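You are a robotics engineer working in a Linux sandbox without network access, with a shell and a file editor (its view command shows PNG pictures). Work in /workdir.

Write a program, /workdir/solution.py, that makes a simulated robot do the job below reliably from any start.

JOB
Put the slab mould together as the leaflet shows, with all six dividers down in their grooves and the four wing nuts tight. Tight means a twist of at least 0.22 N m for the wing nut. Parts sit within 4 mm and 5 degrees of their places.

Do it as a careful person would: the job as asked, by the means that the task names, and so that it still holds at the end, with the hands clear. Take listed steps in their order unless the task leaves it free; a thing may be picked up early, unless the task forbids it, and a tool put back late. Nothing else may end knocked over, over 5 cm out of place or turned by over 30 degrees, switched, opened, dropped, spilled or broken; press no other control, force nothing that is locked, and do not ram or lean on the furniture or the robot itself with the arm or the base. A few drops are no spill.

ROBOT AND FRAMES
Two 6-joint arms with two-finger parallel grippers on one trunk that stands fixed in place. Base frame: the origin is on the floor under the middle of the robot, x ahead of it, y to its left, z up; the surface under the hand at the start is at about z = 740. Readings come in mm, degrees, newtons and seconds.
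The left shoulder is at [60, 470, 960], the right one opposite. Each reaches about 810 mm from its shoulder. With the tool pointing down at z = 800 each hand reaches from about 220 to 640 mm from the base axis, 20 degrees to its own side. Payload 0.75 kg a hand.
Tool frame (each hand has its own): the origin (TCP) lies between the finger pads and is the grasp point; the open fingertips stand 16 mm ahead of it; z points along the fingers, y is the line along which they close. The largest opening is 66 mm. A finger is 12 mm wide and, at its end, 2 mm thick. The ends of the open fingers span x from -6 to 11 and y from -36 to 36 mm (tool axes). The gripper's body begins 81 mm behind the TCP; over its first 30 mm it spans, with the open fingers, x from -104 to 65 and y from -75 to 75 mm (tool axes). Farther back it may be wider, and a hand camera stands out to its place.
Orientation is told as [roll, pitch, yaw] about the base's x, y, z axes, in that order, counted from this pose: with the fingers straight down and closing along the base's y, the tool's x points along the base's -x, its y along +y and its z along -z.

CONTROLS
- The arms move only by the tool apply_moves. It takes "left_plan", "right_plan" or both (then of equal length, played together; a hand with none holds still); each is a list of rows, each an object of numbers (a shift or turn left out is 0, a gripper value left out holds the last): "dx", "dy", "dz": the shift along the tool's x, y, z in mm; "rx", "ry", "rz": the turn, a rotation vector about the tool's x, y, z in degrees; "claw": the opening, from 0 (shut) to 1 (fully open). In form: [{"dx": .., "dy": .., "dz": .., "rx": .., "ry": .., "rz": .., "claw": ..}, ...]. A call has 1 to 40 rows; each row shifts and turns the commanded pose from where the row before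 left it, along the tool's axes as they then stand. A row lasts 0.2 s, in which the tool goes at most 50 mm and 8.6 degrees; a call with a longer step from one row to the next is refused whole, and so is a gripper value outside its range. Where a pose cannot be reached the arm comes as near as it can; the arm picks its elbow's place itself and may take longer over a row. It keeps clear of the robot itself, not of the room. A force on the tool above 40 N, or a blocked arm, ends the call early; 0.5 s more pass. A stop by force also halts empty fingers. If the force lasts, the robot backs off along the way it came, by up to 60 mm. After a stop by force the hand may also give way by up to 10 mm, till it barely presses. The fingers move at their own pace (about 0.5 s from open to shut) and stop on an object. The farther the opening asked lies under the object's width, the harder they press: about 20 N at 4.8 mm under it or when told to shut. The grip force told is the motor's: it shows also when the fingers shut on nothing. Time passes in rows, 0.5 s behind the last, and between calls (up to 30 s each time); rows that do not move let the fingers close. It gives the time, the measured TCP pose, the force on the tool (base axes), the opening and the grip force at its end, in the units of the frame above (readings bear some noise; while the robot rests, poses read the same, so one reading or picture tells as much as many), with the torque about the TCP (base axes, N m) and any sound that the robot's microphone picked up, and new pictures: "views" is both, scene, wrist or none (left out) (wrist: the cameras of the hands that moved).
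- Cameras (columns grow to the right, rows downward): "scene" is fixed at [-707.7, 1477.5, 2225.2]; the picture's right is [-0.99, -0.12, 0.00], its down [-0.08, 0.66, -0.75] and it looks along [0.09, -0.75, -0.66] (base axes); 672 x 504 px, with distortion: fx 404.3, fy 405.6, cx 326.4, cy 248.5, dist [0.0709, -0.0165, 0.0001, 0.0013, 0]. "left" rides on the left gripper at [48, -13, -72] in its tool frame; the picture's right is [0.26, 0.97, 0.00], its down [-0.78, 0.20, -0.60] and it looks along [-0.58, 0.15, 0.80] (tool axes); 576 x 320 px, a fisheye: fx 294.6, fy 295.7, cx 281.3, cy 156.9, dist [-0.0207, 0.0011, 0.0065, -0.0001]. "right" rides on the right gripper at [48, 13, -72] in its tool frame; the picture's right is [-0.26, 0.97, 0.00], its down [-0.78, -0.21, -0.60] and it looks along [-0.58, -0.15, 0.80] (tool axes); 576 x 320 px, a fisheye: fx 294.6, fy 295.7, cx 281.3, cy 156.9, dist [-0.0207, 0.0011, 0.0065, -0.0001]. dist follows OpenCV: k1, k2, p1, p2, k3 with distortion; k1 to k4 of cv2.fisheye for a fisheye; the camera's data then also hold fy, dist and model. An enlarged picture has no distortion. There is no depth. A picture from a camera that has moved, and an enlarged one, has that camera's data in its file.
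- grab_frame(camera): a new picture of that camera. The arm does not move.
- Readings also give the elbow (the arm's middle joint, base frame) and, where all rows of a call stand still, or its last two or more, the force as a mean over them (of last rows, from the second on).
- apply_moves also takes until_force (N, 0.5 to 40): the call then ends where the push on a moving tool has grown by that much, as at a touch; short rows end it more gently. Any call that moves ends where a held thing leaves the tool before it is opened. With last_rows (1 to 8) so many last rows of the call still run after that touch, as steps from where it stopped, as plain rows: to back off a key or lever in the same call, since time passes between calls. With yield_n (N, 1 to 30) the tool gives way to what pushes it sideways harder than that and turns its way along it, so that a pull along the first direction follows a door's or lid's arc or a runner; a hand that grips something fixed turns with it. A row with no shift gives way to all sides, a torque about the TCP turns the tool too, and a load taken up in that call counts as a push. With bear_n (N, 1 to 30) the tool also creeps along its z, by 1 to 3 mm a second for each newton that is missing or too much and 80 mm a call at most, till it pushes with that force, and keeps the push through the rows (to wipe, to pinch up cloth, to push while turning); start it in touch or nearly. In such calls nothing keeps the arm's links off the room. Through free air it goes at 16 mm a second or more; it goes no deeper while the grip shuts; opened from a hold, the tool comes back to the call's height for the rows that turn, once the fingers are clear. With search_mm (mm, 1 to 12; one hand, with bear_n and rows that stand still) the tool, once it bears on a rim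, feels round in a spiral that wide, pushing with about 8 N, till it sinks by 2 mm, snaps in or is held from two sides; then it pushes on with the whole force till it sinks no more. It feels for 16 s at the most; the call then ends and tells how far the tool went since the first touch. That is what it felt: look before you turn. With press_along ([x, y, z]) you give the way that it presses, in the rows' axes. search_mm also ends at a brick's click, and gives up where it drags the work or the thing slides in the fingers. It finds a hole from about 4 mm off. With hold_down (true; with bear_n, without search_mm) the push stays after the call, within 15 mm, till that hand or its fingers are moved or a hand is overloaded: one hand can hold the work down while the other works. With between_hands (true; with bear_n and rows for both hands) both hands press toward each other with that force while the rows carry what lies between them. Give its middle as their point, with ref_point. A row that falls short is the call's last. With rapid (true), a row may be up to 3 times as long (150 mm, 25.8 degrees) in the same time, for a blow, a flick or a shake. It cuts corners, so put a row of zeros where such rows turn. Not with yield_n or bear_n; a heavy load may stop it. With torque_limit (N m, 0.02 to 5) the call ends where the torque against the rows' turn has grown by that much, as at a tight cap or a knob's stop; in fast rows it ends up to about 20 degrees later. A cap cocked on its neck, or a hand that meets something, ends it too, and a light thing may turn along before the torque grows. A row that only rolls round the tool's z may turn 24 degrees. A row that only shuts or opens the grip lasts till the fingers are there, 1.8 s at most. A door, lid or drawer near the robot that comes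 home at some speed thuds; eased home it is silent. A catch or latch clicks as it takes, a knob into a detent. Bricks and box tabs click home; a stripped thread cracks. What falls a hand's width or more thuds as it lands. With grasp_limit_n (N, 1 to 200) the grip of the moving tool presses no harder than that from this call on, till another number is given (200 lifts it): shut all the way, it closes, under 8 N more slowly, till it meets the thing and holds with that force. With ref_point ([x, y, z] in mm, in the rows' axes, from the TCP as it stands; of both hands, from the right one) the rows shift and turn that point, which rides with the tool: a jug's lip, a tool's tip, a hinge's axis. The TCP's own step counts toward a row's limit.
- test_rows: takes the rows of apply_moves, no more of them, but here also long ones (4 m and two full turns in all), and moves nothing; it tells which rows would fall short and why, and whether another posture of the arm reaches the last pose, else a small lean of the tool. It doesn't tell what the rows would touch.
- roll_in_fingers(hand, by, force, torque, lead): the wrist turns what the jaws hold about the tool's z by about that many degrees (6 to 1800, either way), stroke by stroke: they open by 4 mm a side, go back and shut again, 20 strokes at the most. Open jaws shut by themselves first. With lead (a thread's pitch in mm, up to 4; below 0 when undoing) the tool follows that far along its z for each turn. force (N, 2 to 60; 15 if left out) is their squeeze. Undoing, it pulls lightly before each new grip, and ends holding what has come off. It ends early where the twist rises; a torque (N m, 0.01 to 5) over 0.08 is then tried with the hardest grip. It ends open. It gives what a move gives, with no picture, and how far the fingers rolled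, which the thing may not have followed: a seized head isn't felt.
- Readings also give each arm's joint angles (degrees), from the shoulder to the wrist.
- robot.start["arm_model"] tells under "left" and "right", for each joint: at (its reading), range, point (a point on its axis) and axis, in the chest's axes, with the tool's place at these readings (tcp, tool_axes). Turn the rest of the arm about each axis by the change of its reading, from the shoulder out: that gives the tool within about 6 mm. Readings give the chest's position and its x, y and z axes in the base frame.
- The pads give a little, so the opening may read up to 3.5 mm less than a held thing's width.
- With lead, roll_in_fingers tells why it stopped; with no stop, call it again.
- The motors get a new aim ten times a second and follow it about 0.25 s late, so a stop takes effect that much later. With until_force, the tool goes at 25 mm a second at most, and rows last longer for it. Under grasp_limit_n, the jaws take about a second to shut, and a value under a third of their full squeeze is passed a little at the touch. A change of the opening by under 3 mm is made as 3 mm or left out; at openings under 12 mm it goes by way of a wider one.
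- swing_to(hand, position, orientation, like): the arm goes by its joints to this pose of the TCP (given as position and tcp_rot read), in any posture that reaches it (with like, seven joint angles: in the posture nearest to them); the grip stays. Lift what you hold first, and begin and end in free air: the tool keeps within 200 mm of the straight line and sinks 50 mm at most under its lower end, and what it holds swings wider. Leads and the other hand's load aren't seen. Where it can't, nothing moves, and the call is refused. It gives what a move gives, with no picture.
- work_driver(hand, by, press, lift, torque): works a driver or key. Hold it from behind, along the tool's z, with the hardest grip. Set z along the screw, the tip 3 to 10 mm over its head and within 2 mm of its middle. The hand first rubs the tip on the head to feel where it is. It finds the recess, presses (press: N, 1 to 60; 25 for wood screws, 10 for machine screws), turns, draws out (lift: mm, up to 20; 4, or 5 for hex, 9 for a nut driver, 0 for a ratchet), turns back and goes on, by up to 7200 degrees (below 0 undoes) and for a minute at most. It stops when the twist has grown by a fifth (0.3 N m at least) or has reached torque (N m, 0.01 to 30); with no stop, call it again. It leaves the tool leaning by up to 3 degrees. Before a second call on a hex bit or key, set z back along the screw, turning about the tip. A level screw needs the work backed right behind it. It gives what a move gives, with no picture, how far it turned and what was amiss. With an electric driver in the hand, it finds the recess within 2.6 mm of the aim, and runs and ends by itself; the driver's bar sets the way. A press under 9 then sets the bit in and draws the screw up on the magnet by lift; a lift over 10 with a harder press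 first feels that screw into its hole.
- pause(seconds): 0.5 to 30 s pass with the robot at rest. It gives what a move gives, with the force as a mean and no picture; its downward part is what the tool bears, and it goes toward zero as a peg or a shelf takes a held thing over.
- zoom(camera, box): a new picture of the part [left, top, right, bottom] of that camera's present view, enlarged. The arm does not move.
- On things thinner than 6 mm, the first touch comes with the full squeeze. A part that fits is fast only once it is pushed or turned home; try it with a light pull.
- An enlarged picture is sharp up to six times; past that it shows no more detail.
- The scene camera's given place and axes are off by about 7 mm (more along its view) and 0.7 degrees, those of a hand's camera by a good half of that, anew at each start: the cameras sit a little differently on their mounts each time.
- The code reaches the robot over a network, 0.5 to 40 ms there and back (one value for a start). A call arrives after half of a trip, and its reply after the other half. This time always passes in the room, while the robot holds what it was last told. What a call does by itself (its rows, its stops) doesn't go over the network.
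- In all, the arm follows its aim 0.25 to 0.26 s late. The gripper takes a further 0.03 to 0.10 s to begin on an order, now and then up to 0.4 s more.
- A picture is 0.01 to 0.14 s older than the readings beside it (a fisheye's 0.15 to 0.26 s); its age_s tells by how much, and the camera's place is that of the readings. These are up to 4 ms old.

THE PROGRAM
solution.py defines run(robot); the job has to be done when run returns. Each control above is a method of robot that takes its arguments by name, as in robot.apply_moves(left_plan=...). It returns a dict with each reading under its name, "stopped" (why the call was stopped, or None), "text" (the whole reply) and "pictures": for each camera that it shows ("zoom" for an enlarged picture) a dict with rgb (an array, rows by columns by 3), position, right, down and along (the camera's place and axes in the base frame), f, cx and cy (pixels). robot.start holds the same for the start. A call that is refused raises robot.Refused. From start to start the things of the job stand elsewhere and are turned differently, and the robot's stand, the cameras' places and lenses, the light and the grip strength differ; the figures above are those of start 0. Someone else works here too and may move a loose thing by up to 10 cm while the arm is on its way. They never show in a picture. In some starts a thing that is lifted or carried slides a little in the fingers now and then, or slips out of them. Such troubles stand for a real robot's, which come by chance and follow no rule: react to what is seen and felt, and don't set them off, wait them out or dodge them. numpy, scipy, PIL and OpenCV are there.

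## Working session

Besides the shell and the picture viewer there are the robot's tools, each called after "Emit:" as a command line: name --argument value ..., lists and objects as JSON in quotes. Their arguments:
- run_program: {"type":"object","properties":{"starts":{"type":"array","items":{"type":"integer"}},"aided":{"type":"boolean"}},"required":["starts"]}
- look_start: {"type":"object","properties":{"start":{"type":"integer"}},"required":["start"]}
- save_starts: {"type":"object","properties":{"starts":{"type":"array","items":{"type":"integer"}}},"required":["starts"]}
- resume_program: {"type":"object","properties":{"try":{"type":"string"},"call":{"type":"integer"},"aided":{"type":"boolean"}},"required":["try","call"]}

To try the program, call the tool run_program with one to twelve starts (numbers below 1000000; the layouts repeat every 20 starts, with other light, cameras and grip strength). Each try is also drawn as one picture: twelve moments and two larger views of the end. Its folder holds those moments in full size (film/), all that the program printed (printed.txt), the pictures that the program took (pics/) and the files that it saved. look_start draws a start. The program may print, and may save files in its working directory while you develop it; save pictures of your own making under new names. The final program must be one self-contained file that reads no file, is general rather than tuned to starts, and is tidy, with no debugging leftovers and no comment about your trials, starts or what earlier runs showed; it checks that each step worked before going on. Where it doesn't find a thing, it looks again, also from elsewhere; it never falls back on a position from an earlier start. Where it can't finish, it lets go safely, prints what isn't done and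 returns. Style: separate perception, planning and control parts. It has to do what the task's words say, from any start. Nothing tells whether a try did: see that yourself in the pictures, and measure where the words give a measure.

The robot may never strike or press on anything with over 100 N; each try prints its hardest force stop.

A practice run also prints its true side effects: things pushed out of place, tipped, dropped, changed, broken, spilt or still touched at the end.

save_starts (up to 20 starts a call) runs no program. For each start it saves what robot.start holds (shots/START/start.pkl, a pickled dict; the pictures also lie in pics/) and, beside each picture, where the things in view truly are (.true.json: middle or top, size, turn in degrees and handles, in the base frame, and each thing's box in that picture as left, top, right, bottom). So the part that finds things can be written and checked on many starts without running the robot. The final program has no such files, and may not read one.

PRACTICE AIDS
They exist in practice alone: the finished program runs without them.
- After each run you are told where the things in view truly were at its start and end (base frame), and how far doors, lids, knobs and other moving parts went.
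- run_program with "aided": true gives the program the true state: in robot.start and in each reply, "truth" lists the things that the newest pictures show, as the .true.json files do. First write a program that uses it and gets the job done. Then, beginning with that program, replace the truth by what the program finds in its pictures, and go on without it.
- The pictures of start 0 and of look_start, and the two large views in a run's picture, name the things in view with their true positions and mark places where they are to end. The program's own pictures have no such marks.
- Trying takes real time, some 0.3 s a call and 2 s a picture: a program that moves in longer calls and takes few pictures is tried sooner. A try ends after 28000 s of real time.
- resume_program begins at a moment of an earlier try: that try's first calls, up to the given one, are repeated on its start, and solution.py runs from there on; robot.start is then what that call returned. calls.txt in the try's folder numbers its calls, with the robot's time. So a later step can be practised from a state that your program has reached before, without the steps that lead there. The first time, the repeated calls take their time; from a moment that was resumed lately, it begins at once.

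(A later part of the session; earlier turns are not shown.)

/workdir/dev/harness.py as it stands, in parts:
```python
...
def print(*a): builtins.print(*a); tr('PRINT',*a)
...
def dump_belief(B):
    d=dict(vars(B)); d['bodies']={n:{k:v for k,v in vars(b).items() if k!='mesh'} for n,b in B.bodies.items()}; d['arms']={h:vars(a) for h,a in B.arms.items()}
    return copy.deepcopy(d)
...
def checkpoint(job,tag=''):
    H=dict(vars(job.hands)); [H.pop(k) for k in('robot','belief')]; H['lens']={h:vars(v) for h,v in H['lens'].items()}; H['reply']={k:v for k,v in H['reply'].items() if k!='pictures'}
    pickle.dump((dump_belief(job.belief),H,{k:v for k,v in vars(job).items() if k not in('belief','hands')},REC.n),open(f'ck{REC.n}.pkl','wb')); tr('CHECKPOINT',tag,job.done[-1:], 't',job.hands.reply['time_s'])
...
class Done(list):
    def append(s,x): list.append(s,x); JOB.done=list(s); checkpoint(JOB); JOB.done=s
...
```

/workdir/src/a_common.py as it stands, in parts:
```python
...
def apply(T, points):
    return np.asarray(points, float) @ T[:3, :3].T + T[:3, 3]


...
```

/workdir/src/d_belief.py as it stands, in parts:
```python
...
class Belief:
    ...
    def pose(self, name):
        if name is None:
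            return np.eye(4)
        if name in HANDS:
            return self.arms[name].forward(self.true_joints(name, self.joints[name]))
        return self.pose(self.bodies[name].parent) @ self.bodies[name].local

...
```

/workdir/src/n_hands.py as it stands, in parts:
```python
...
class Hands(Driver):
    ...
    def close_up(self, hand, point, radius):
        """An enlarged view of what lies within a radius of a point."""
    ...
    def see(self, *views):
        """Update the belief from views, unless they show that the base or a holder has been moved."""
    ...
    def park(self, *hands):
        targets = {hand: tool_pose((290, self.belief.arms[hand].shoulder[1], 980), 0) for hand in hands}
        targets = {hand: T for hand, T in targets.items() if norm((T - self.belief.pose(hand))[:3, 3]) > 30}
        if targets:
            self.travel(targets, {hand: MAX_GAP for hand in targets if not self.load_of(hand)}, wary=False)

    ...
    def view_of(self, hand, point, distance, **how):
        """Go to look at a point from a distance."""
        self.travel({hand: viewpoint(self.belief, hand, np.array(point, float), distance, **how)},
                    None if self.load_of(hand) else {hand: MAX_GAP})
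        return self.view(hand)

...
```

```bash
cd /workdir; cat src/q_plates.py src/z_job.py; cat dev/harness.py dev/build.py dev/dbg.py dev/logs.py dev/lib.py
```

```text
# ----------------------------------------------------------------------------
# Control: taking, passing and seating walls and dividers
# ----------------------------------------------------------------------------

def let_slip(belief, name, amount):
    """Allow for a held plate having slid and pivoted between the pads."""
    belief.loosen(name, np.multiply(amount, (1, 0, 1, 0, 1, 0)) + (0, 0.03, 0, 0.08, 0, 0.05),
                  apply(inv(belief.bodies[name].local), PAD))


def clasp(hands, hand, name):
    """Shut the fingers on a plate. They set its plane; its place within that plane is as believed."""
    belief, kind = hands.belief, hands.belief.bodies[name].kind
    if abs(hands.grip(hand, 0) + 0.8 - THICKNESS[kind]) > 2.0:
        hands.grip(hand, OPENING[kind])
        hands.withdraw(hand, 50)
        raise Trouble(f"the {hand} hand did not get hold of the {name}")
    local = inv(belief.pose(hand)) @ belief.pose(name)
    pad = apply(inv(local), PAD) * (1, 0, 1)
    x, y = unit(local[:3, 0] * (1, 0, 1)), np.array([0, np.sign(local[1, 1]), 0])
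    local = shift(*PAD)
    local[:3, :3] = np.c_[x, y, np.cross(x, y)]
    belief.put(name, kind, hand, local @ shift(*-pad), np.zeros(6))
    belief.loosen(name, (1.0, 0.25, 1.0, 0.4, 0.8, 0.3), pad)


def take_plate(hands, hand, name, grip):
    belief, kind = hands.belief, hands.belief.bodies[name].kind
    hands.travel({hand: shift(z=45) @ belief.pose(name) @ grip}, {hand: OPENING[kind]})
    count, share = showing(hands.look(hand), [name])
    if count > 25 and share < 0.25:
        raise Moved(belief.bodies[name].parent or name)
    hands.approach(hand, belief.pose(name) @ grip)
    hands.look(hand)
    hands.settle(hand, belief.pose(name) @ grip, 1.5)
    clasp(hands, hand, name)
    hands.withdraw(hand, 32, speed=10)
    hands.look(hand)


def pass_plate(hands, name, carry):
    """Hand a plate over in the air to the hand that is to seat it."""
    belief, kind = hands.belief, hands.belief.bodies[name].kind
    taker, giver = carry.hand, OTHER[carry.hand]
    outward = shift(y=150 * np.sign(belief.arms[taker].shoulder[1]))
    hands.travel({giver: carry.meeting @ inv(belief.bodies[name].local)})
    let_slip(belief, name, 2.0)
    hands.travel({taker: shift(z=70) @ outward @ belief.pose(name) @ carry.grip}, {taker: OPENING[kind] + 8}, wary=False)
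    hands.look(taker)
    hands.go(taker, shift(z=55) @ belief.pose(name) @ carry.grip, speed=20)
    hands.see(hands.view(taker), hands.view(giver))
    hands.approach(taker, belief.pose(name) @ carry.grip)
    hands.look(taker)
    hands.settle(taker, belief.pose(name) @ carry.grip, 1.2)
    clasp(hands, taker, name)
    hands.grip(giver, OPENING[kind] + 8, 3)
    away = belief.pose(giver) @ shift(z=-45)
    hands.go(giver, away, inv(outward) @ shift(z=30) @ away, speed=20)
    let_slip(belief, name, 1.0)


class Seating:
    """Lowers a held plate into its seat, while the other hand's camera watches."""

    def __init__(self, hands, hand, name, seat):
        self.hands, self.belief, self.hand, self.name, self.seat = hands, hands.belief, hand, name, seat
        self.kind = self.belief.bodies[name].kind
        self.entry = entry_height(self.kind)
        self.corners = np.array([(x * (LENGTH[self.kind] / 2 - 3), 0, 0) for x in (-1, 1)])

    def at(self, rise, sides=(0, 0), along=0.0):
        """The hand's pose with the plate this high above its seat and its two ends this far to the side."""
        yaw = (sides[1] - sides[0]) / LENGTH[self.kind] / RAD
        return self.seat() @ planar(along, np.mean(sides), rise, yaw) @ inv(self.belief.bodies[self.name].local)

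    def ends(self):
        """Where the plate's two lower corners are, counted from their seats."""
        return apply(inv(self.seat()) @ self.belief.pose(self.name), self.corners) - self.corners

    def views(self):
        middle = apply(self.belief.pose(self.name), (0, 0, 15))
        return self.hands.view(self.hand), self.hands.close_up(OTHER[self.hand], middle, LENGTH[self.kind] / 2 + 25)

    def check(self, slip, touched=True):
        let_slip(self.belief, self.name, slip)
        if touched:
            nudge_mould(self.belief)
        self.hands.see(*self.views())
        return self.ends()

    def peck(self, attempt):
        """Come down onto the grooves or studs with a shiver, which grows with the attempts."""
        width = (0.0, 0.8, 1.4)[min(attempt, 2)] if self.kind == "side" else min(1.2 + 0.3 * attempt, 2.0)
        bias = np.array([(0, 0), (0, 0), (1, -1), (-1, 1), (1, 1), (-1, -1), (2, -2), (-2, 2)][attempt % 8]) * 1.2
        rows = []
        for k in range(20):
            sides = bias + width * (np.sin(k * np.pi / 2) + 0.6 * np.sin(k * np.pi / 3) * np.array([-1, 1])) * (k < 18)
            rows.append(self.belief.readings_for(self.hand, self.at(self.entry + 3 - 0.55 * (k + 1), sides)))
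        self.shiver(rows)

    def sweep(self, ends):
        """With one end in, swing the other to and fro over its groove or stud."""
        free, rise = np.eye(2)[ends[:, 2].argmax()], ends[:, 2].mean()
        swings = [1, 2, 3, 4, 3, 2, 1, 0, -1, -2, -3, -4, -5, -4, -3, -2, -1, 0, 1, 2, 3, 4, 5, 3, 1, 0]
        pitch = self.seat() @ shift(z=rise) @ rot_y(np.arctan(-np.diff(ends[:, 2])[0] / LENGTH[self.kind]) / RAD)
        level = inv(self.at(rise)) @ pitch @ inv(self.belief.bodies[self.name].local)
        self.shiver([self.belief.readings_for(self.hand, self.at(rise - 3 - 0.15 * k, swing * free) @ level)
                     for k, swing in enumerate(swings)])

    def shiver(self, rows):
        if any(q is None for q in rows):
            raise Trouble(f"the seat of the {self.name} is out of reach")
        self.hands.play({self.hand: unwound([self.hands.goal[self.hand], *rows])[1:]}, touching=True)

    def enter(self, attempt):
        """Try once to get both ends in."""
        hands, hand = self.hands, self.hand
        hands.go(hand, self.at(self.entry + 6), speed=10)
        self.check(0.7, touched=False)
        hands.settle(hand, self.at(self.entry + 5), 1.0, 3, 2.0)
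        self.peck(attempt)
        ends = self.check(2.0)
        for _ in range(2):
            if ends[:, 2].min() < self.entry - 4 < ends[:, 2].max() + 1 and np.abs(ends[ends[:, 2].argmin(), 1]) < 2.5:
                self.sweep(ends)
                ends = self.check(2.0)
        return ends[:, 2].max() < self.entry - 3 and np.abs(ends[:, 1]).max() < 3

    def lower(self):
        """Push the plate home in strokes, levelling it anew wherever it sticks."""
        hands, hand, height, stuck = self.hands, self.hand, self.ends()[:, 2].mean(), 0
        while stuck < 3:
            height = max(height - 14, -3) if height > 17 else -3
            free = hands.go(hand, self.at(height), speed=5, touching=True, rest=2) and hands.lag(hand)[2] < 6
            if height < 0 or not free:
                ends = self.check(1.5)
                if ends[:, 2].max() < 4.5:
                    return True
                height, stuck = ends[:, 2].mean(), stuck + 1
                hands.go(hand, self.at(height + 3), speed=5, touching=True, rest=0)
        return False

    def insert(self):
        self.hands.attend(OTHER[self.hand], apply(self.seat(), (0, 0, self.entry)))
        self.hands.travel({self.hand: self.at(self.entry + 16)})
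        self.check(2.5, touched=False)
        for attempt in range(8):
            if self.enter(attempt) and self.lower():
                return
            self.hands.withdraw(self.hand, self.entry + 8 - self.ends()[:, 2].min(), speed=8)
        raise Trouble(f"the {self.name} does not go in")

    def release(self):
        """Let go, rise, and see that the plate stands in its seat."""
        hands, belief, hand, name = self.hands, self.belief, self.hand, self.name
        hands.go(hand, belief.pose(hand), touching=True, rest=0)
        hands.grip(hand, THICKNESS[self.kind] + 10, 3)
        local = inv(belief.pose("base")) @ self.seat()
        belief.put(name, self.kind, "base", local, (0.8, 0.5, 1.5, 0.6, 0.8, 0.2))
        hands.go(hand, pulled_in(belief.arms[hand], shift(z=60) @ belief.pose(hand)), speed=15)
        hands.grip(hand, MAX_GAP, 2)
        nudge_mould(belief)
        count, share = showing(hands.see(*self.views()), [name])
        ends = self.ends()
        if share < 0.3 or ends[:, 2].max() > 3.2:
            raise Trouble(f"the {name} is not down in its seat")
        rest = planar(*ends[:, :2].mean(0).clip(-1.5, 1.5), 0, np.diff(ends[:, 1])[0].clip(-1.5, 1.5) / LENGTH[self.kind] / RAD)
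        belief.put(name, self.kind, "base", local @ rest, (0.5, 0.3, 0.2, 0.5, 0.1, 0.15))


def nudge_mould(belief):
    """Allow for the base and the parts on it having been jogged."""
    belief.loosen("base", (0.4, 0.4, 0, 0, 0, 0.12))
    for name in belief.children("base"):
        if belief.bodies[name].kind != "nut":
            belief.loosen(name, (0.2, 0.15, 0, 0.15, 0, 0.05))
# ----------------------------------------------------------------------------
# The job
# ----------------------------------------------------------------------------

SEARCH_SPOTS = [(470, 430), (460, -200), (480, 130), (450, -30), (470, 290), (450, -400), (470, 600), (600, 130)]
ATTEMPTS = 5


class Job:
    def __init__(self, robot):
        self.belief = Belief(robot.start)
        self.hands = Hands(robot, self.belief)
        self.filled, self.fastened, self.done = {}, {}, []

    def search(self, kind):
        """Find the base or a holder: where it was last, else all over the table."""
        belief, hands = self.belief, self.hands
        spots = SEARCH_SPOTS
        if kind in belief.bodies:
            spots = [belief.pose(kind)[:2, 3]] + sorted(spots, key=lambda spot: norm(belief.pose(kind)[:2, 3] - spot))
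            belief.forget(kind)
        others = [belief.pose(name)[:2, 3] for name in SLOTS if name in belief.visible()]
        for spot, distance in itertools.product(spots, (470,)):
            if any(norm(other - spot) < 120 for other in others):
                continue
            for _ in range(3):
                point = np.array([*spot, TABLE_Z])
                fit = find_board(belief, hands.view_of(hands.nearer(point), point, distance), kind)
                if fit is None:
                    break
                found = fit.belief.pose(kind)[:2, 3]
                if norm(found - spot) < 75:
                    fit.commit()
                    belief.adopt(fit.belief)
                    return
                spot = found
        raise Trouble(f"the {kind} can't be found")

    def survey(self):
        """Find the things and the table's edge, and learn the arms' errors by looking from many postures."""
        belief, hands, fronts = self.belief, self.hands, []
        hands.park(*HANDS)
        for kind in ("wall holder", "divider holder", "base"):
            if kind not in belief.visible():
                self.search(kind)
        for hand in HANDS:
            shoulder, base = belief.arms[hand].shoulder, belief.pose("base")[:3, 3]
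            holder = min((belief.pose(name)[:3, 3] for name in SLOTS if name != "base"), key=lambda p: norm(p - shoulder))
            ahead = bearing(shoulder, holder)
            for point, distance, how in ((holder, 380, {}), (base - (60, 0, 0), 420, {}),
                                         ((300, 0.43 * shoulder[1], TABLE_Z), 380, {}),
                                         (holder - (50, 0, 0), 290, {"heading": ahead - 75, "leans": (16, 8, 0, -8)}),
                                         (holder - (50, 0, 0), 290, {"heading": ahead + 75, "leans": (-12, -4, 4, 12)})):
                view = hands.view_of(hand, point, distance, **how)
                hands.see(view)
                if not how and point is not holder:
                    fronts.append(table_front(belief, view))
            hands.park(hand)
        belief.front = np.median(fronts)
        belief.back = apply(belief.pose("base"), MESHES["base"].tris.reshape(-1, 3))[:, 0].max() + 15

    def place_base(self):
        """Bring the base to where the hands reach all four studs from straight above."""
        for stage in range(6):
            path = plan_haul(self.belief, 6 + 3 * stage)
            if path is None:
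                return
            path, grips = plan_stage(self.belief, path)
            if path is None:
                raise Trouble("no two studs of the base are within reach")
            haul(self.hands, path, grips)

    def fill(self, seat):
        """Put a wall or a divider into its seat."""
        belief, hands, kind = self.belief, self.hands, SEATS[seat][0]
        names = [name for name in belief.visible()
                 if belief.bodies[name].kind == kind and name not in self.filled.values()]
        names = [name for name in names if belief.bodies[name].parent not in ("wall holder", "divider holder")] or names
        carry = plan_carry(belief, names, seat_pose(belief, seat, self.filled))
        if carry.name is None:
            raise Trouble(f"no way to bring a part to the seat '{seat}'")
        if carry.meeting is None:
            take_plate(hands, carry.hand, carry.name, carry.grip)
        else:
            take_plate(hands, OTHER[carry.hand], carry.name, carry.giver_grip)
            pass_plate(hands, carry.name, carry)
        seating = Seating(hands, carry.hand, carry.name, lambda: seat_pose(belief, seat, self.filled) @ carry.turn)
        seating.insert()
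        seating.release()
        self.filled[seat] = carry.name

    def steps(self):
        return ([("the survey", self.survey, ()), ("the base", self.place_base, ())]
                + [(seat, self.fill, (seat,)) for seat in SEATS])

    def work(self):
        for label, step, arguments in self.steps():
            if label not in self.done:
                step(*arguments)
                self.done.append(label)


def run(robot):
    Job(robot).work()

# ---- DEV HARNESS ----
import pickle, time, traceback, os, builtins, sys, glob
np.set_printoptions(suppress=True,precision=2,linewidth=200)
TRACE=open('trace.txt','w')
def tr(*a): builtins.print(f'#{REC.n}',*a,file=TRACE,flush=True)
def print(*a): builtins.print(*a); tr('PRINT',*a)
class Rec:
    def __init__(s,robot):
        s._r=robot; s.start=robot.start; s.Refused=robot.Refused; s.log=[('start',{},s.pack(robot.start))]; s.n=0; s.pics=0; s.truth=[]
    def pack(s,rep):
        rep=dict(rep); rep['pictures']={k:{**p,'rgb':cv2.imencode('.jpg',np.ascontiguousarray(p['rgb']),[1,97])[1]} for k,p in rep.get('pictures',{}).items()}
        return rep
    def __getattr__(s,name):
        def f(**kw):
            try: rep=getattr(s._r,name)(**kw)
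            except s._r.Refused as e:
                tr('REFUSED',name,e); s.n+=1; s.log.append((name,kw,str(e))); raise
            s.n+=1; s.log.append((name,kw,s.pack(rep))); s.pics+=len(rep.get('pictures',{}))
            if rep.get('truth'): s.truth=rep['truth']
            ex=[x for x in rep['text'].split('\n') if not x.startswith(('left_','right_','time_s','chest','pictures','truth','stops so far')) and 'joints allow' not in x]
            if (ex or rep.get('stopped')) and name not in('zoom','grab_frame'): tr(f'!! {name}:',ex)
            return rep
        return f
    def save(s): pickle.dump(s.log,open('log.pkl','wb'))
def dump_belief(B):
    d=dict(vars(B)); d['bodies']={n:{k:v for k,v in vars(b).items() if k!='mesh'} for n,b in B.bodies.items()}; d['arms']={h:vars(a) for h,a in B.arms.items()}
    return copy.deepcopy(d)
def load_belief(d):
    B=Belief.__new__(Belief); vars(B).update(copy.deepcopy(d))
    def mk(c,v): o=c.__new__(c); vars(o).update(v); return o
    B.bodies={n:mk(Body,{**v,'mesh':MESHES.get(v['kind'])}) for n,v in B.bodies.items()}; B.arms={h:mk(Arm,v) for h,v in B.arms.items()}
    return B
def checkpoint(job,tag=''):
    H=dict(vars(job.hands)); [H.pop(k) for k in('robot','belief')]; H['lens']={h:vars(v) for h,v in H['lens'].items()}; H['reply']={k:v for k,v in H['reply'].items() if k!='pictures'}
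    pickle.dump((dump_belief(job.belief),H,{k:v for k,v in vars(job).items() if k not in('belief','hands')},REC.n),open(f'ck{REC.n}.pkl','wb')); tr('CHECKPOINT',tag,job.done[-1:], 't',job.hands.reply['time_s'])
def restore(path,robot):
    b,H,J,n=pickle.load(open(path,'rb')); job=Job.__new__(Job); vars(job).update(J); job.belief=load_belief(b)
    job.hands=Hands.__new__(Hands); vars(job.hands).update(H,robot=robot,belief=job.belief)
    for h,v in H['lens'].items(): o=View.__new__(View); vars(o).update(v); job.hands.lens[h]=o
    if robot is not None: robot.n=n
    return job
class Done(list):
    def append(s,x): list.append(s,x); JOB.done=list(s); checkpoint(JOB); JOB.done=s
_commit=Fit.commit
def _dbg_commit(self):
    _commit(self)
    if 'REC' in globals():
        tr('   fit',' '.join(f'{n}:{c}/{sh:.2f}' for n,(c,sh) in sorted(self.seen.items()) if c>9 and 'finger' not in n),f'z2 {self.surprise:.0f}')
        if globals().get('DRAW',True):
            for i,e in enumerate(self.edges):
                v=e.view; cv2.imwrite(f'o{REC.n:04d}_{i}.jpg',overlay(self.belief,v,1.5 if v.dist is not None else 1),[1,85])
Fit.commit=_dbg_commit
def traced(owner,name,after=None,before=None):
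    g=globals(); f=g[name] if owner is None else getattr(owner,name)
    def w(*a,**k):
        if before: before(*a,**k)
        r=f(*a,**k)
        if after: after(r,*a,**k)
        return r
    if owner is None: g[name]=w
    else: setattr(owner,name,w)
def true_near(kind,p):
    c=[t for t in REC.truth if kind in t['name']]
    if not c: return ''
    t=min(c,key=lambda t:norm(np.array(t['centre'])-p)); return f"true-est {(np.array(t['centre'])-p).round(1)} yaw {t['yaw']} tilt {t['tilt']}"
def _chk(r,s,*a,**k):
    B=s.belief; G=inv(B.bodies[s.name].local)
    tr('check ends',r.ravel().round(1),'lag',s.hands.lag(s.hand).round(1),'pad',apply(G,PAD).round(1),'lean',round(np.degrees(np.arcsin(G[0,2])),1),'gap',B.gap[s.hand],true_near(s.kind,apply(B.pose(s.name),(0,0,25))),round(yaw_of(B.pose(s.name)),1))
traced(Seating,'check',_chk)
traced(Seating,'peck',before=lambda s,a:tr('peck',a,s.ends().ravel().round(1)))
traced(Seating,'sweep',before=lambda s,e:tr('sweep'))
traced(Seating,'lower',lambda r,s:tr('lowered',r))
traced(Seating,'release',lambda r,s:tr('released',s.name,s.ends().ravel().round(1)))
traced(None,'plan_carry',lambda c,B,n,s:tr('== carry',c.name,c.hand,round(c.cost),None if c.name is None else apply(c.grip,PAD).round(),'pass' if c.meeting is not None else ''))
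traced(None,'clasp',lambda r,H,h,n:tr('clasp',h,n,'gap',H.belief.gap[h]))
traced(None,'haul',lambda r,H,p,g:tr('hauled to',p[-1].round(),'at',H.belief.pose('base')[:2,3].round(),round(yaw_of(H.belief.pose('base')),1),g))
traced(Job,'search',lambda r,j,k:tr('found',k,j.belief.pose(k)[:2,3].round(),round(yaw_of(j.belief.pose(k)))))
traced(Job,'survey',lambda r,j:tr('front',j.belief.front,'back',j.belief.back,*[(k,j.belief.pose(k)[:2,3].round(1)) for k in SLOTS]))
def run(robot):
    global REC,JOB
    REC=Rec(robot); t0=time.time()
    try:
        JOB=restore(glob.glob('/workdir/runs/'+RESUME)[0],REC) if globals().get('RESUME') else Job(REC)
        JOB.done=Done(JOB.done)
        globals().get('experiment',Job.work)(JOB)
    except Exception: print(traceback.format_exc()[-900:])
    finally:
        REC.save(); builtins.print(os.getcwd()[-14:],'calls',REC.n,'pics',REC.pics,'real',round(time.time()-t0),'cpu',round(time.process_time()),'done',len(JOB.done))
import sys,glob
src='\n\n'.join(open(f).read().strip('\n')+'\n' for f in sorted(glob.glob('/workdir/src/*.py')))
if sys.argv[1:]!=['final']:
    src+='\n\n'+open('/workdir/dev/dbg.py').read()+open('/workdir/dev/harness.py').read()
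    for a in sys.argv[1:]: src+=(open(a).read() if a.endswith('.py') else a)+'\n'
compile(src,'solution.py','exec')
open('/workdir/solution.py','w').write(src); print(len(src.split('\n')),'lines')
np.set_printoptions(suppress=True,precision=2,linewidth=170)
def overlay(belief,view,scale=2,gamma=1.0,sought=None,spacing=3):
    meshes={n:belief.bodies[n].mesh for n in belief.visible()}
    frames={n:belief.frame(n) for n in [*meshes,view.camera]}
    e=Edges(view,frames,meshes,set(meshes if sought is None else sought),spacing)
    im=view.rgb[...,::-1].astype('f4')*min(6,max(1,130/view.level))
    im=cv2.resize((255*(np.clip(im,0,255)/255)**gamma).astype('u1'),None,fx=scale,fy=scale,interpolation=cv2.INTER_CUBIC)
    if len(e.pixels):
        o,s=e.peaks(4,2); m=pull(o,s,np.zeros(len(o)),1.5*np.hypot(.8,e.blur))[2]
        for p,k in zip(e.pixels,m):
            x,y=np.round((p+.5)*scale-.5).astype(int); im[y:y+2-(scale<1.5),x:x+2-(scale<1.5)]=(0,200,0) if k>.25 else (0,0,255)
    return im
def truth_of(folder):
    import json
    th={}
    for f in glob.glob(folder+'/pics/*.true.json'):
        for t in json.load(open(f))['things']: th[(t['name'],tuple(t['centre']))]=t
    return list(th.values())
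def seed_from_truth(b,things,spread=(1,1,0,0,0,.6)):
    get=lambda n:[t for t in things if t['name']==n]
    t=get('slab mould base')[0]; b.put('base','base',None,planar(*t['centre'][:2],TABLE_Z,t['yaw']),spread)
    s=sorted(get('mould side'),key=lambda t:t['centre'][1])[0]
    b.put('wall holder','wall holder',None,planar(*s['centre'][:2],TABLE_Z,s['yaw'])@shift(0,-20,0),spread)
    s=sorted(get('long divider'),key=lambda t:t['centre'][1])[0]
    b.put('divider holder','divider holder',None,planar(*s['centre'][:2],TABLE_Z,s['yaw'])@shift(0,-60,0),spread)
    for holder,slots in (('wall holder',WALL_SLOTS),('divider holder',DIVIDER_SLOTS)):
        for i,(k,x,y) in enumerate(slots): b.put(f'{k} {i}',k,holder,shift(x,y,HOLDER_FLOOR),(.5,.5,0,.5,0,.2))
def ortho(belief,view,T,xs,ys,res):
    X,Y=np.meshgrid(np.arange(xs[0],xs[1],res),np.arange(ys[1],ys[0],-res))
    px=view.project(apply(inv(belief.pose(view.camera))@T,np.stack([X,Y,0*X],-1)))
    im=cv2.remap(view.rgb[...,::-1],px.astype('f4'),None,cv2.INTER_CUBIC)
    st=10 if res>.09 else 5
    for x in range(int(np.ceil(xs[0]/st))*st,int(xs[1]),st):
        u=int(round((x-xs[0])/res)); cv2.line(im,(u,0),(u,6),(0,0,255),1)
        if x%(2*st)==0: cv2.putText(im,str(x),(u-10,18),0,.35,(0,0,255),1)
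    for y in range(int(np.ceil(ys[0]/st))*st,int(ys[1]),st):
        v=int(round((ys[1]-y)/res)); cv2.line(im,(0,v),(6,v),(0,0,255),1)
        if y%(2*st)==0: cv2.putText(im,str(y),(8,v+4),0,.35,(0,0,255),1)
    return im
import sys; sys.path.insert(0,'/workdir/dev')
from lib import *
def load(run):
    log=pickle.load(open(glob.glob(f'/workdir/runs/{run}*/log.pkl')[0],'rb'))
    return log
def unpack(rep):
    rep=dict(rep); rep['pictures']={k:{**p,'rgb':cv2.imdecode(p['rgb'],1)} for k,p in rep['pictures'].items()}; return rep
def aims(log):
    st=log[0][2]; arms={h:Arm(st,h) for h in HANDS}; aim={h:read_pose(st,h) for h in HANDS}
    for n,(name,kw,rep) in enumerate(log):
        if isinstance(rep,str): continue
        if name=='swing_to':
            h=kw['hand']; aim[h]=read_pose({h+'_position':kw['position'],h+'_tcp_rot':kw['orientation']},h)
        if name=='apply_moves':
            for h in HANDS:
                if h+'_plan' in kw:
                    tr=[]
                    for r in kw[h+'_plan']:
                        aim[h]=aim[h]@to_pose([r.get(k,0) for k in ROW_KEYS]); tr.append(arms[h].inverse(aim[h]))
                    yield n,h,arms[h],tr,arms[h].read(rep),rep
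                    if rep['stopped']: aim[h]=read_pose(rep,h)
def survey(s):
    log=pickle.load(open(f'/workdir/runs/{"012" if s<10 else "013"}_start{s}/log.pkl','rb'))
    th={}
    for n,kw,r in log:
        for t in r.get('truth',[]): th[(t['name'],tuple(t['centre']))]=t
    return unpack(log[0][2]),[(kw['camera'],{**log[i-1][2],**unpack(r)}) for i,(n,kw,r) in enumerate(log) if n=='grab_frame'],list(th.values())
def snaps(s):
    st,P,th=survey(s); out=[]
    for (B,rgb,h),(h,r) in zip(pickle.load(open(f'/tmp/snap{s}.pkl','rb')),P):
        for b in B.bodies.values(): b.mesh=MESHES.get(b.kind)
        out.append((B,View(r['pictures'][h],h)))
    return out,th
import glob,os,pickle,sys,time
def source(upto='z'):
    return ''.join(open(f).read() for f in sorted(glob.glob('/workdir/src/*.py')) if os.path.basename(f)[0]<=upto)
open('/tmp/libsrc.py','w').write(source())
exec(compile(source(),'/tmp/libsrc.py','exec'))
exec(open('/workdir/dev/dbg.py').read())
from mont import mont
```

```bash
cd /workdir; grep -v "   fit" runs/014_start0/trace.txt | cut -c1-210 | head -150; ls runs/014_start0 | grep -v "^o0" | head -40; ls runs/014_start0/film
```

```text
#7 found wall holder [414. 335.] -1
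#11 found divider holder [ 391. -281.] 5
#15 found base [458.  38.] 95
#37 front 202.5 back 598.891757539256 ('base', array([459.4,  33.3])) ('wall holder', array([419.5, 343.6])) ('divider holder', array([ 391.1, -288.9]))
#37 CHECKPOINT  ['the survey'] t 69.0
#53 hauled to [370.  28.  90.] at [367.  29.] 89.7 {'left': ((139.0, 95.0), np.float64(-90.73004844438557), 0), 'right': ((-139.0, 95.0), np.float64(93.36907613896628), 0)}
#53 CHECKPOINT  ['the base'] t 90.4
#53 == carry side #2 left 8 [ 0.  0. 31.] 
#61 clasp left side #2 gap 19.5
#68 check ends [-0.7  4.9 74.6 -0.7  4.6 78. ] lag [0. 0. 0.] pad [-0.5  0.1 30.4] lean -12.4 gap 19.5 true-est [-4.2 -1.9 -0.3] yaw 90.0 tilt 1 89.7
#71 check ends [ 1.1 -1.7 67.5  1.1 -0.1 67.3] lag [0. 0. 0.] pad [-0.5  0.1 30.4] lean -12.4 gap 19.5 true-est [-3.9 -1.1 -0.4] yaw 90.0 tilt 0 90.1
#73 peck 0 [-0.1  1.  66.4 -0.1  0.7 66.2]
#76 check ends [-0.7 -1.9 58.2 -0.8 -1.4 56.8] lag [ 1.3 -0.   3.5] pad [-0.5  0.2 30.4] lean -12.4 gap 19.5 true-est [-4.4 -1.4 -0.5] yaw 90.0 tilt 0 89.9
#76 sweep
#79 check ends [-0.1 -0.5 53.5 -0.1 -1.4 51.7] lag [ 1.4 -0.2  1.9] pad [-0.4  0.2 30.4] lean -12.2 gap 19.5 true-est [-4.1 -1.2 -0.6] yaw 90.0 tilt 1 89.6
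#85 check ends [-0.6 -0.6  0.5 -0.6 -0.7  1.2] lag [ 0.9 -0.6  4.5] pad [-0.3  0.2 30.2] lean -12.7 gap 19.5 true-est [-3.6 -1.3  0.1] yaw 90.0 tilt 1 89.8
#85 lowered True
#91 released side #2 [-0.6 -0.6  0.  -0.6 -0.4  0. ]
#91 CHECKPOINT  ['side -'] t 139.6
#91 == carry side #3 left 0 [ 0.  0. 31.] 
#99 clasp left side #3 gap 19.5
#106 check ends [-4.8 -5.8 77.5 -4.8 -3.7 75.8] lag [0. 0. 0.] pad [ 2.  -0.  32.4] lean 0.2 gap 19.5 true-est [-3.4 -1.2 -0.6] yaw -90.0 tilt 0 -89.8
#109 check ends [ 1.1  2.2 68.5  1.1  1.6 68.1] lag [0. 0. 0.] pad [ 2.  -0.  32.3] lean 0.3 gap 19.5 true-est [-3.8 -1.4 -0.3] yaw -90.0 tilt 0 -90.3
#111 peck 0 [ 0.  -1.2 65.8  0.  -0.7 65.3]
#114 check ends [ 1.  -0.4 54.2  1.  -1.1 57.6] lag [-0.8 -0.4  2. ] pad [ 2.  -0.  32.2] lean 0.2 gap 19.5 true-est [-3.2 -1.  -0.9] yaw -90.0 tilt 1 -90.3
#114 sweep
#117 check ends [-0.1 -0.7 46.3 -0.1 -1.1 51.7] lag [-1.1  0.4 -0.1] pad [ 2.  -0.  32.2] lean 0.1 gap 19.5 true-est [-3.1 -1.3  0. ] yaw -90.0 tilt 1 -90.2
#123 check ends [ 0.1 -0.7  0.2  0.1 -0.7  0.6] lag [-0.8 -0.1  3.7] pad [ 2.  -0.  32.2] lean 0.3 gap 19.5 true-est [-3.3 -1.6 -0.4] yaw -90.0 tilt 0 -90.2
#123 lowered True
#129 released side #3 [-0.5 -1.   0.  -0.5 -0.6  0. ]
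#129 CHECKPOINT  ['side +'] t 189.8
#129 == carry end #0 right 49 [ 0.  0. 35.] pass
#136 clasp left end #0 gap 11.2
#149 clasp right end #0 gap 11.2
#156 check ends [-1.  -1.7 66.9 -1.  -1.4 65.6] lag [0. 0. 0.] pad [-0.2  0.2 33.9] lean -4.2 gap 11.2 true-est [-4.1 -1.  -0.2] yaw 0.0 tilt 1 -0.3
#159 check ends [-0.7 -0.4 55.2 -0.7  0.6 54.7] lag [0. 0. 0.] pad [-0.2  0.2 33.9] lean -4.2 gap 11.2 true-est [-4.3 -1.4  0. ] yaw 0.0 tilt 0 -0.1
#159 peck 0 [-0.7 -0.4 55.2 -0.7  0.6 54.7]
#162 check ends [-0.2  0.1 43.3 -0.2 -0.1 43.3] lag [0.  0.  1.5] pad [-0.2  0.2 33.9] lean -4.1 gap 11.2 true-est [-3.7 -1.4 -0.3] yaw -1.0 tilt 0 -0.4
#167 check ends [ 0.1 -0.1 -0.1  0.1  0.   0.7] lag [ 0.5 -0.6  3.9] pad [-0.2  0.2 33.9] lean -4.3 gap 11.2 true-est [-4.  -1.4 -0.3] yaw -1.0 tilt 0 -0.3
#167 lowered True
#173 released end #0 [-0.1  0.5  0.  -0.1  0.1  0. ]
#173 CHECKPOINT  ['end -'] t 262.9
#173 == carry end #1 left 0 [ 0.  0. 35.] 
#179 clasp left end #1 gap 11.2
#186 check ends [-2.4 -1.3 72.1 -2.5  1.  68.7] lag [0. 0. 0.] pad [-0.7  0.1 33.9] lean -0.0 gap 11.2 true-est [-2.9 -1.6 -0.4] yaw -180.0 tilt 1 -179.6
#189 check ends [ 1.  -1.7 54.4  1.  -2.7 54.9] lag [0. 0. 0.] pad [-0.7  0.1 33.9] lean -0.0 gap 11.2 true-est [-3.1 -1.4 -0.7] yaw 179.0 tilt 0 179.3
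#190 peck 0 [-0.6  0.  54.9 -0.6  0.5 54.9]
#193 check ends [-1.1  0.4 43.7 -1.1  0.5 43.8] lag [ 1.1 -0.6  1.7] pad [-0.7  0.1 33.8] lean -0.0 gap 11.2 true-est [-2.7 -1.8 -0.7] yaw 179.0 tilt 0 179.6
#198 check ends [-2.   0.6  0.3 -2.   0.4  0.3] lag [ 2.3 -0.2  3.6] pad [-1.   0.1 34.3] lean -0.1 gap 11.2 true-est [-2.9 -1.6 -0.3] yaw 179.0 tilt 0 179.5
#198 lowered True
#204 released end #1 [-1.5  0.3  0.  -1.5  0.4  0. ]
#204 CHECKPOINT  ['end +'] t 304.7
#204 == carry long #0 right 7 [ 0.  0. 37.] 
#210 clasp right long #0 gap 3.1
#217 check ends [-0.1 -6.5 66.9 -0.1 -4.1 66.1] lag [0. 0. 0.] pad [-0.2  0.1 35.4] lean -12.4 gap 3.1 true-est [-3.1 -1.1 -0.5] yaw -90.0 tilt 1 -90.0
#220 check ends [ 0.8  2.8 58.5  0.8  1.1 57. ] lag [0. 0. 0.] pad [-0.2  0.1 35.3] lean -12.4 gap 3.1 true-est [-3.3 -2.1 -0.8] yaw -91.0 tilt 1 -91.0
#223 peck 0 [ 0.3  0.2 53.4  0.3  1.  54.3]
#226 check ends [-1.3  0.1 45.8 -1.4 -0.6 38.6] lag [-0.4 -0.1 -0.1] pad [-0.2  0.1 35.2] lean -11.1 gap 3.1 true-est [-4.  -2.  -0.2] yaw -91.0 tilt 2 -90.8
#226 sweep
#229 check ends [-1.5 -0.4 40.9 -1.6 -0.7 32.6] lag [-0.5  1.6  1.2] pad [-0.2  0.1 35.2] lean -11.1 gap 3.1 true-est [-3.8 -1.3 -0.7] yaw -91.0 tilt 2 -90.7
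#234 check ends [-1.6  0.2  2.9 -1.6 -0.8  0.2] lag [-0.1  1.4  4.9] pad [-0.2  0.2 35.2] lean -11.2 gap 3.1 true-est [-4.  -1.3 -0.6] yaw -91.0 tilt 1 -90.9
#234 lowered True
#240 released long #0 [-1.1 -0.   0.  -1.1 -0.5  0. ]
#240 CHECKPOINT  ['long 0'] t 353.7
#240 == carry long #1 right 2 [ 0.  0. 37.] 
#249 clasp right long #1 gap 3.1
#256 check ends [-1.2 -1.  68.3 -1.2 -1.3 66.6] lag [0. 0. 0.] pad [ 0.3  0.1 36. ] lean -4.1 gap 3.1 true-est [-4.1 -1.8 -0.5] yaw -91.0 tilt 1 -90.8
#259 check ends [ 1.2  1.8 57.2  1.2  0.8 56.3] lag [0. 0. 0.] pad [ 0.3  0.1 36. ] lean -4.1 gap 3.1 true-est [-4.6 -1.5 -0.8] yaw -91.0 tilt 0 -91.0
#262 peck 0 [ 1.6  0.2 52.7  1.6  0.2 54.1]
#265 check ends [-2.6  1.7 50.7 -2.7  0.7 47.3] lag [1.2 1.7 7.3] pad [ 0.3  0.1 36. ] lean -4.1 gap 3.1 true-est [-4.3 -2.  -1. ] yaw -91.0 tilt 1 -91.0
#269 check ends [-1.6  1.4 63.1 -1.6  0.8 60.4] lag [0. 0. 0.] pad [ 0.3  0.1 36. ] lean -4.1 gap 3.1 true-est [-4.1 -2.1  0.3] yaw -91.0 tilt 1 -90.9
#270 peck 1 [ 0.2 -0.1 55.1  0.2  0.6 55.5]
#273 check ends [-0.9  0.8 41.7 -0.9 -0.1 41. ] lag [ 0.5  0.7 -0.5] pad [ 0.3  0.1 36. ] lean -4.1 gap 3.1 true-est [-4.5 -1.7 -0.4] yaw -91.0 tilt 0 -90.9
#278 check ends [-1.3  0.2  0.1 -1.3 -0.4  0.3] lag [0.4 1.1 3.1] pad [ 0.2  0.1 36. ] lean -4.5 gap 3.1 true-est [-3.9 -2.7 -0.2] yaw -91.0 tilt 0 -90.8
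#278 lowered True
#284 released long #1 [-1.5  0.4  0.  -1.5  0.1  0. ]
#284 CHECKPOINT  ['long 1'] t 407.2
#284 == carry short #2 right 0 [ 0.  0. 37.] 
#291 clasp right short #2 gap 3.1
#298 check ends [ 1.1  0.8 66.3  1.1 -1.1 65.6] lag [0. 0. 0.] pad [ 1.6  0.2 36.2] lean -0.2 gap 3.1 true-est [-4.2 -2.8  0. ] yaw 179.0 tilt 0 179.1
#301 check ends [-1.4  0.9 56.8 -1.4 -0.3 56.6] lag [0. 0. 0.] pad [ 1.5  0.2 36. ] lean -0.2 gap 3.1 true-est [-3.8 -2.4 -0.7] yaw 179.0 tilt 0 179.4
#302 peck 0 [ 0.3 -1.1 55.8  0.3 -0.9 55.5]
#305 check ends [ 0.1 -0.7 41.3  0.1 -0.5 41.9] lag [ 0.1  0.6 -0.6] pad [ 1.3  0.2 36. ] lean -0.3 gap 3.1 true-est [-4.1 -2.4 -0.6] yaw 180.0 tilt 0 179.9
#310 check ends [ 1.4 -0.6  1.   1.4  0.2  1.1] lag [-0.7  0.2  3.6] pad [ 0.9  0.2 35.5] lean -0.4 gap 3.1 true-est [-3.7 -3.6 -1.1] yaw -180.0 tilt 0 -179.8
#310 lowered True
#316 released short #2 [ 1.1 -0.2  0.   1.1  0.5  0. ]
#316 CHECKPOINT  ['short 0'] t 449.1
#316 == carry short #3 right 1 [ 0.  0. 37.] 
#325 clasp right short #3 gap 3.1
#330 check ends [ 1.5  0.2 68.5  1.5 -0.5 65.9] lag [0. 0. 0.] pad [ 1.4  0.1 37.4] lean 0.4 gap 3.1 true-est [-4.4 -3.6 -1.2] yaw 179.0 tilt 1 179.7
#333 check ends [-0.1  1.4 51.  -0.1  1.9 52. ] lag [0. 0. 0.] pad [ 1.4  0.1 37.5] lean 0.4 gap 3.1 true-est [-3.5 -2.9 -0.5] yaw 180.0 tilt 1 -179.8
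#336 peck 0 [-1.5 -0.6 55.9 -1.5 -0.6 55.1]
#339 check ends [-0.3 -4.  50.4 -0.3 -4.1 50.7] lag [0.2 2.9 8.5] pad [ 1.4  0.1 37.5] lean -0.1 gap 3.1 true-est [-3.5 -3.2 -0.5] yaw 180.0 tilt 1 180.0
#343 check ends [-0.8 -0.3 57.6 -0.8  0.  56.9] lag [0. 0. 0.] pad [ 1.3  0.1 37.4] lean -0.1 gap 3.1 true-est [-3.9 -2.7 -0.3] yaw 180.0 tilt 0 -179.9
#346 peck 1 [ 2.3  1.3 53.1  2.3  1.2 53.6]
#349 check ends [ 0.1 -2.4 50.1  0.1 -1.9 49.2] lag [0.2 1.7 8. ] pad [ 1.1  0.2 37.3] lean -0.2 gap 3.1 true-est [-3.8 -3.7 -0.6] yaw -180.0 tilt 1 -179.9
#353 check ends [-2.2 -1.  59.7 -2.2 -1.6 59.3] lag [0. 0. 0.] pad [ 0.9  0.2 37.5] lean -0.4 gap 3.1 true-est [-3.3 -3.6 -0.5] yaw 180.0 tilt 1 179.8
#355 peck 2 [ 0.3  0.3 54.7  0.3 -0.4 54.5]
#358 check ends [-1.4 -0.  43.  -1.4 -1.3 42.9] lag [1.3 0.1 0.7] pad [ 1.1  0.2 37.2] lean -0.4 gap 3.1 true-est [-3.5 -3.3 -0.9] yaw 180.0 tilt 0 179.5
#363 check ends [-0.7 -0.6  0.6 -0.7 -0.8  1.1] lag [1.1 0.5 4. ] pad [ 0.8  0.2 37.2] lean -0.2 gap 3.1 true-est [-2.9 -3.4 -0.8] yaw 180.0 tilt 0 179.8
#363 lowered True
#369 released short #3 [-0.8 -0.6  0.  -0.8 -0.7  0. ]
#369 CHECKPOINT  ['short 1'] t 517.8
#369 == carry short #4 right 17 [ 0.  0. 37.] 
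#379 clasp right short #4 gap 3.1
#386 check ends [ 7.5  0.3 66.1  7.4 -1.7 69.4] lag [0. 0. 0.] pad [-0.4  0.1 36.1] lean -16.2 gap 3.1 true-est [-4.  -3.3 -0.7] yaw 179.0 tilt 1 179.2
#389 check ends [-2.4 -0.3 55.9 -2.4  0.6 55.8] lag [0. 0. 0.] pad [-0.5  0.1 36.2] lean -16.2 gap 3.1 true-est [-4.4 -3.3 -0.9] yaw 180.0 tilt 0 -179.9
#390 peck 0 [ 0.3 -0.3 54.9  0.3  0.9 55.1]
#393 check ends [-0.1  0.9 40.9 -0.1  0.4 41. ] lag [ 0.1 -1.1 -1.2] pad [-0.7  0.1 36.2] lean -16.3 gap 3.1 true-est [-4.  -3.6 -1. ] yaw 180.0 tilt 0 179.6
#398 check ends [-0.6  0.3  0.5 -0.6 -0.9  1.2] lag [ 1.2 -0.4  3.4] pad [-0.7  0.1 36. ] lean -16.8 gap 3.1 true-est [-3.7 -3.9 -0.8] yaw 179.0 tilt 0 179.4
#398 lowered True
#404 released short #4 [-1.   0.1  0.  -1.  -0.1  0. ]
#404 CHECKPOINT  ['short 2'] t 565.9
#404 == carry short #5 left 57 [ 0.  0. 37.] pass
#410 clasp right short #5 gap 3.1
#424 clasp left short #5 gap 3.1
#431 check ends [ 2.1 -3.1 63.5  2.  -4.  67.9] lag [0. 0. 0.] pad [-0.5  0.1 35.9] lean 23.6 gap 3.1 true-est [-4.5 -3.8 -0.7] yaw 179.0 tilt 1 179.4
#434 check ends [-1.2  1.5 57.9 -1.2  0.5 57.4] lag [0. 0. 0.] pad [-0.6  0.1 35.8] lean 23.7 gap 3.1 true-est [-4.  -3.5 -0.6] yaw 179.0 tilt 0 179.4
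#437 peck 0 [ 0.6  0.2 55.1  0.6  0.  55.2]
#440 check ends [ 0.7 -1.  42.5  0.7 -1.  42.8] lag [0.1 0.5 1. ] pad [-0.8  0.1 35.8] lean 23.6 gap 3.1 true-est [-4.2 -3.2 -0.7] yaw 180.0 tilt 0 179.6
#445 check ends [-1.7  0.3  1.  -1.7  0.7  0.8] lag [ 2.  -0.9  4.1] pad [-0.7  0.1 35.6] lean 23.4 gap 3.1 true-est [-3.6 -3.6 -0.9] yaw 180.0 tilt 0 179.7
#445 lowered True
#451 released short #5 [-1.5  0.5  0.  -1.5  0.2  0. ]
#451 CHECKPOINT  ['short 3'] t 638.8
calls.txt
ck129.pkl
ck173.pkl
ck204.pkl
ck240.pkl
ck284.pkl
ck316.pkl
ck369.pkl
ck37.pkl
ck404.pkl
ck451.pkl
ck53.pkl
ck91.pkl
film
film.png
log.pkl
pics
printed.txt
solution.py
trace.txt
00_0s.png
01_29s.png
02_54s.png
03_90s.png
04_120s.png
05_152s.png
06_197s.png
07_253s.png
08_320s.png
09_421s.png
10_525s.png
11_639s.png
```

View /workdir/runs/014_start0/film.png

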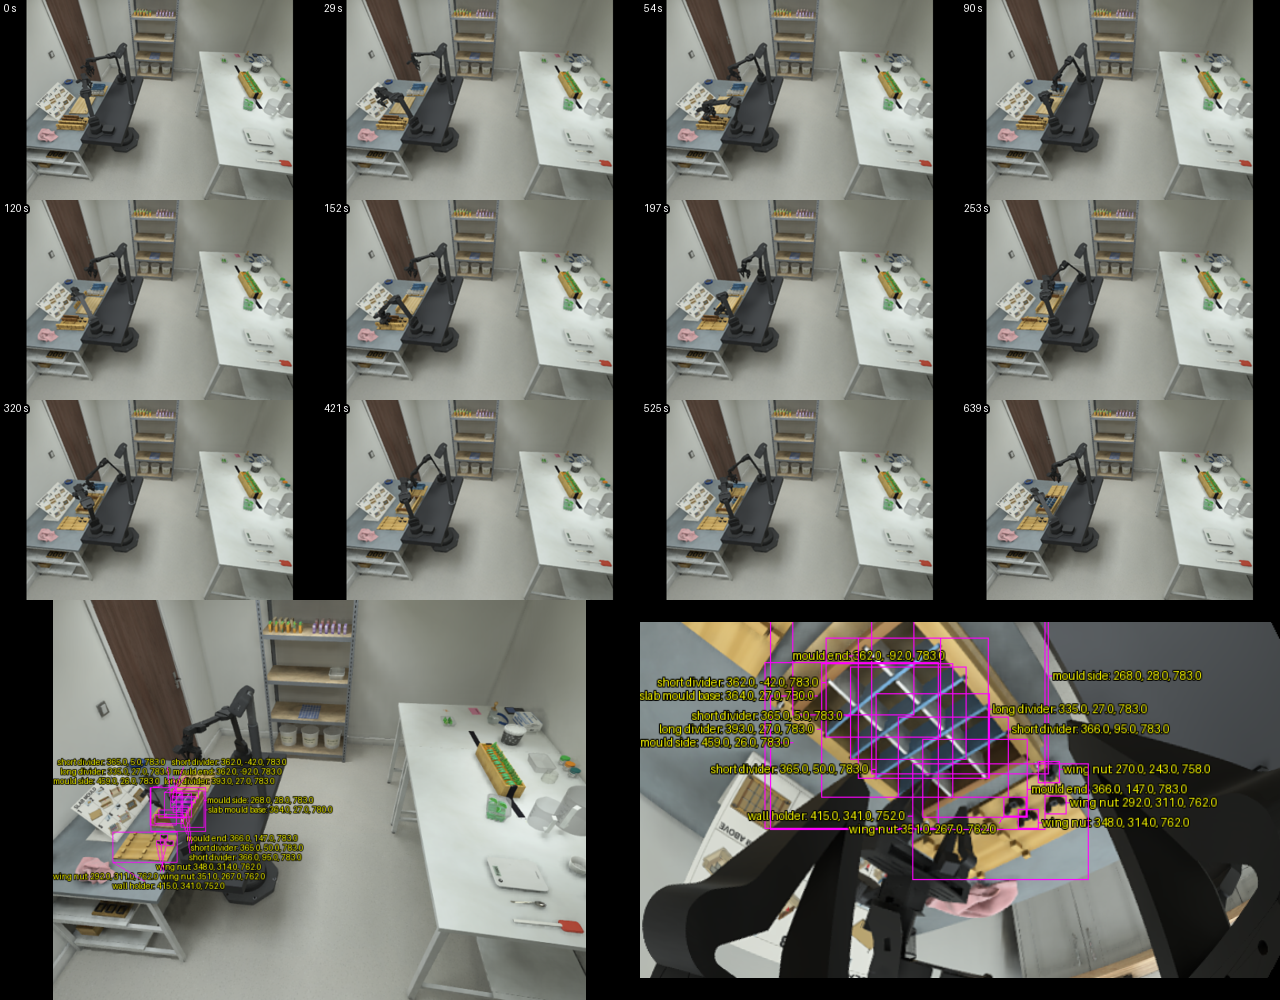

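```bash
cd /workdir; cat > dev/n0.py <<'EOF'
RESUME="014_start0/ck451.pkl"
def experiment(job):
    B,H=job.belief,job.hands
    H.park('right')
    Hp=B.pose('wall holder')
    p=apply(Hp,(-95,-50,20))
    snaps=[]
    for d,how in ((300,{}),(190,{}),(170,dict(heading=30,leans=(20,10,0))),(170,dict(heading=-100,leans=(20,10,0))),(170,dict(heading=-30,leans=(30,20,10)))):
        v=H.view_of('left',p,d,**how); H.see(v)
        snaps.append((dump_belief(B),vars(v)))
        for q in ((-68,-25),(-125,-71),(-145,-97)):
            z=H.close_up('left',apply(Hp,(*q,20)),32); snaps.append((dump_belief(B),vars(z)))
    pickle.dump(snaps,open('snaps.pkl','wb'))
    print([ (t['centre'],t['yaw'],t['tilt'],t.get('size')) for t in REC.truth if 'nut' in t['name']])
    checkpoint(job)
EOF
python3 dev/build.py dev/n0.py; tail -3 runs/014_start0/calls.txt
```

```text
2100 lines
449 638.8 s apply_moves
450 638.8 s grab_frame
451 638.9 s zoom
```

Emit:
resume_program --try "014_start0" --call 451 --aided true

```text
start 0: the program ran to its end; ended at 662 s after 26 calls; force stops 0; side effects: none; picture: runs/015_start0/film.png
truly, at the start (base frame, mm): slab mould base middle [455.0, 31.0, 780.0], turned -86.0 degrees; mould side middle [412.0, 411.0, 775.0], turned 3.0 degrees; mould end middle [471.0, 318.0, 775.0], turned 3.0 degrees; long divider middle [379.0, -191.0, 775.0], turned 5.0 degrees; mould side middle [414.0, 361.0, 775.0], turned 3.0 degrees; mould end middle [474.0, 274.0, 775.0], turned 3.0 degrees; long divider middle [382.0, -230.0, 775.0], turned 5.0 degrees; short divider middle [385.0, -270.0, 775.0], turned 5.0 degrees; short divider middle [389.0, -310.0, 775.0], turned 5.0 degrees; short divider middle [392.0, -350.0, 775.0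], turned 5.0 degrees; short divider middle [396.0, -390.0, 775.0], turned 5.0 degrees; wing nut middle [348.0, 314.0, 762.0], turned 3.0 degrees; wing nut middle [351.0, 267.0, 762.0], turned 3.0 degrees; wing nut middle [292.0, 311.0, 762.0], turned 3.0 degrees; wing nut middle [273.0, 242.0, 758.0], turned -9.0 degrees; divider holder middle [387.0, -290.0, 752.0], turned -85.0 degrees
truly, at the end (base frame, mm): slab mould base middle [364.0, 27.0, 780.0], turned -90.0 degrees; mould side middle [268.0, 28.0, 783.0], turned -90.0 degrees; mould end middle [366.0, 147.0, 783.0], turned 180.0 degrees; long divider middle [393.0, 27.0, 783.0], turned -91.0 degrees; mould side middle [459.0, 26.0, 783.0], turned 90.0 degrees; mould end middle [362.0, -92.0, 783.0], turned -1.0 degrees; long divider middle [335.0, 27.0, 783.0], turned -91.0 degrees; short divider middle [362.0, -42.0, 783.0], turned 180.0 degrees; short divider middle [365.0, 5.0, 783.0], turned 180.0 degrees; short divider middle [365.0, 50.0, 783.0], turned 179.0 degrees; short divider middle [366.0, 95.0, 783.0], turned 180.0 degrees; wing nut middle [348.0, 314.0, 762.0], turned 3.0 degrees; wing nut middle [351.0, 267.0, 762.0], turned 3.0 degrees; wing nut middle [292.0, 311.0, 762.0], turned 3.0 degrees; wing nut middle [270.0, 243.0, 758.0], turned -9.0 degrees; wall holder middle [415.0, 341.0, 752.0], turned -87.0 degrees
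[([348.0, 314.0, 762.0], 3.0, 0, [40.0, 17.0, 24.0]), ([351.0, 267.0, 762.0], 3.0, 0, [40.0, 17.0, 24.0]), ([292.0, 311.0, 762.0], 3.0, 0, [40.0, 17.0, 24.0]), ([270.0, 243.0, 758.0], -9.0, 90, [40.0, 17.0, 24.0])]
Traceback (most recent call last):
  File "solution.py", line 2080, in run
    globals().get('experiment',Job.work)(JOB)
    ~~~~~~~~~~~~~~~~~~~~~~~~~~~~~~~~~~~~^^^^^
  File "solution.py", line 2098, in experiment
    checkpoint(job)
    ~~~~~~~~~~^^^^^
  File "solution.py", line 2030, in checkpoint
    pickle.dump((dump_belief(job.belief),H,{k:v for k,v in vars(job).items() if k not in('belief','hands')},REC.n),open(f'ck{REC.n}.pkl','wb')); tr('CHECKPOINT',tag,job.done[-1:], 't',job.hands.reply['time_s'])
    ~~~~~~~~~~~^^^^^^^^^^^^^^^^^^^^^^^^^^^^^^^^^^^^^^^^^^^^^^^^^^^^^^^^^^^^^^^^^^^^^^^^^^^^^^^^^^^^^^^^^^^^^^^^^^^^^^^^^^^^^^^^^^^^^^^^^^^^^^^^
_pickle.PicklingError: Can't pickle <class '<run_path>.Done'>: import of module '<run_path>' failed

uns/015_start0 calls 477 pics 20 real 26 cpu 2 done 12
```

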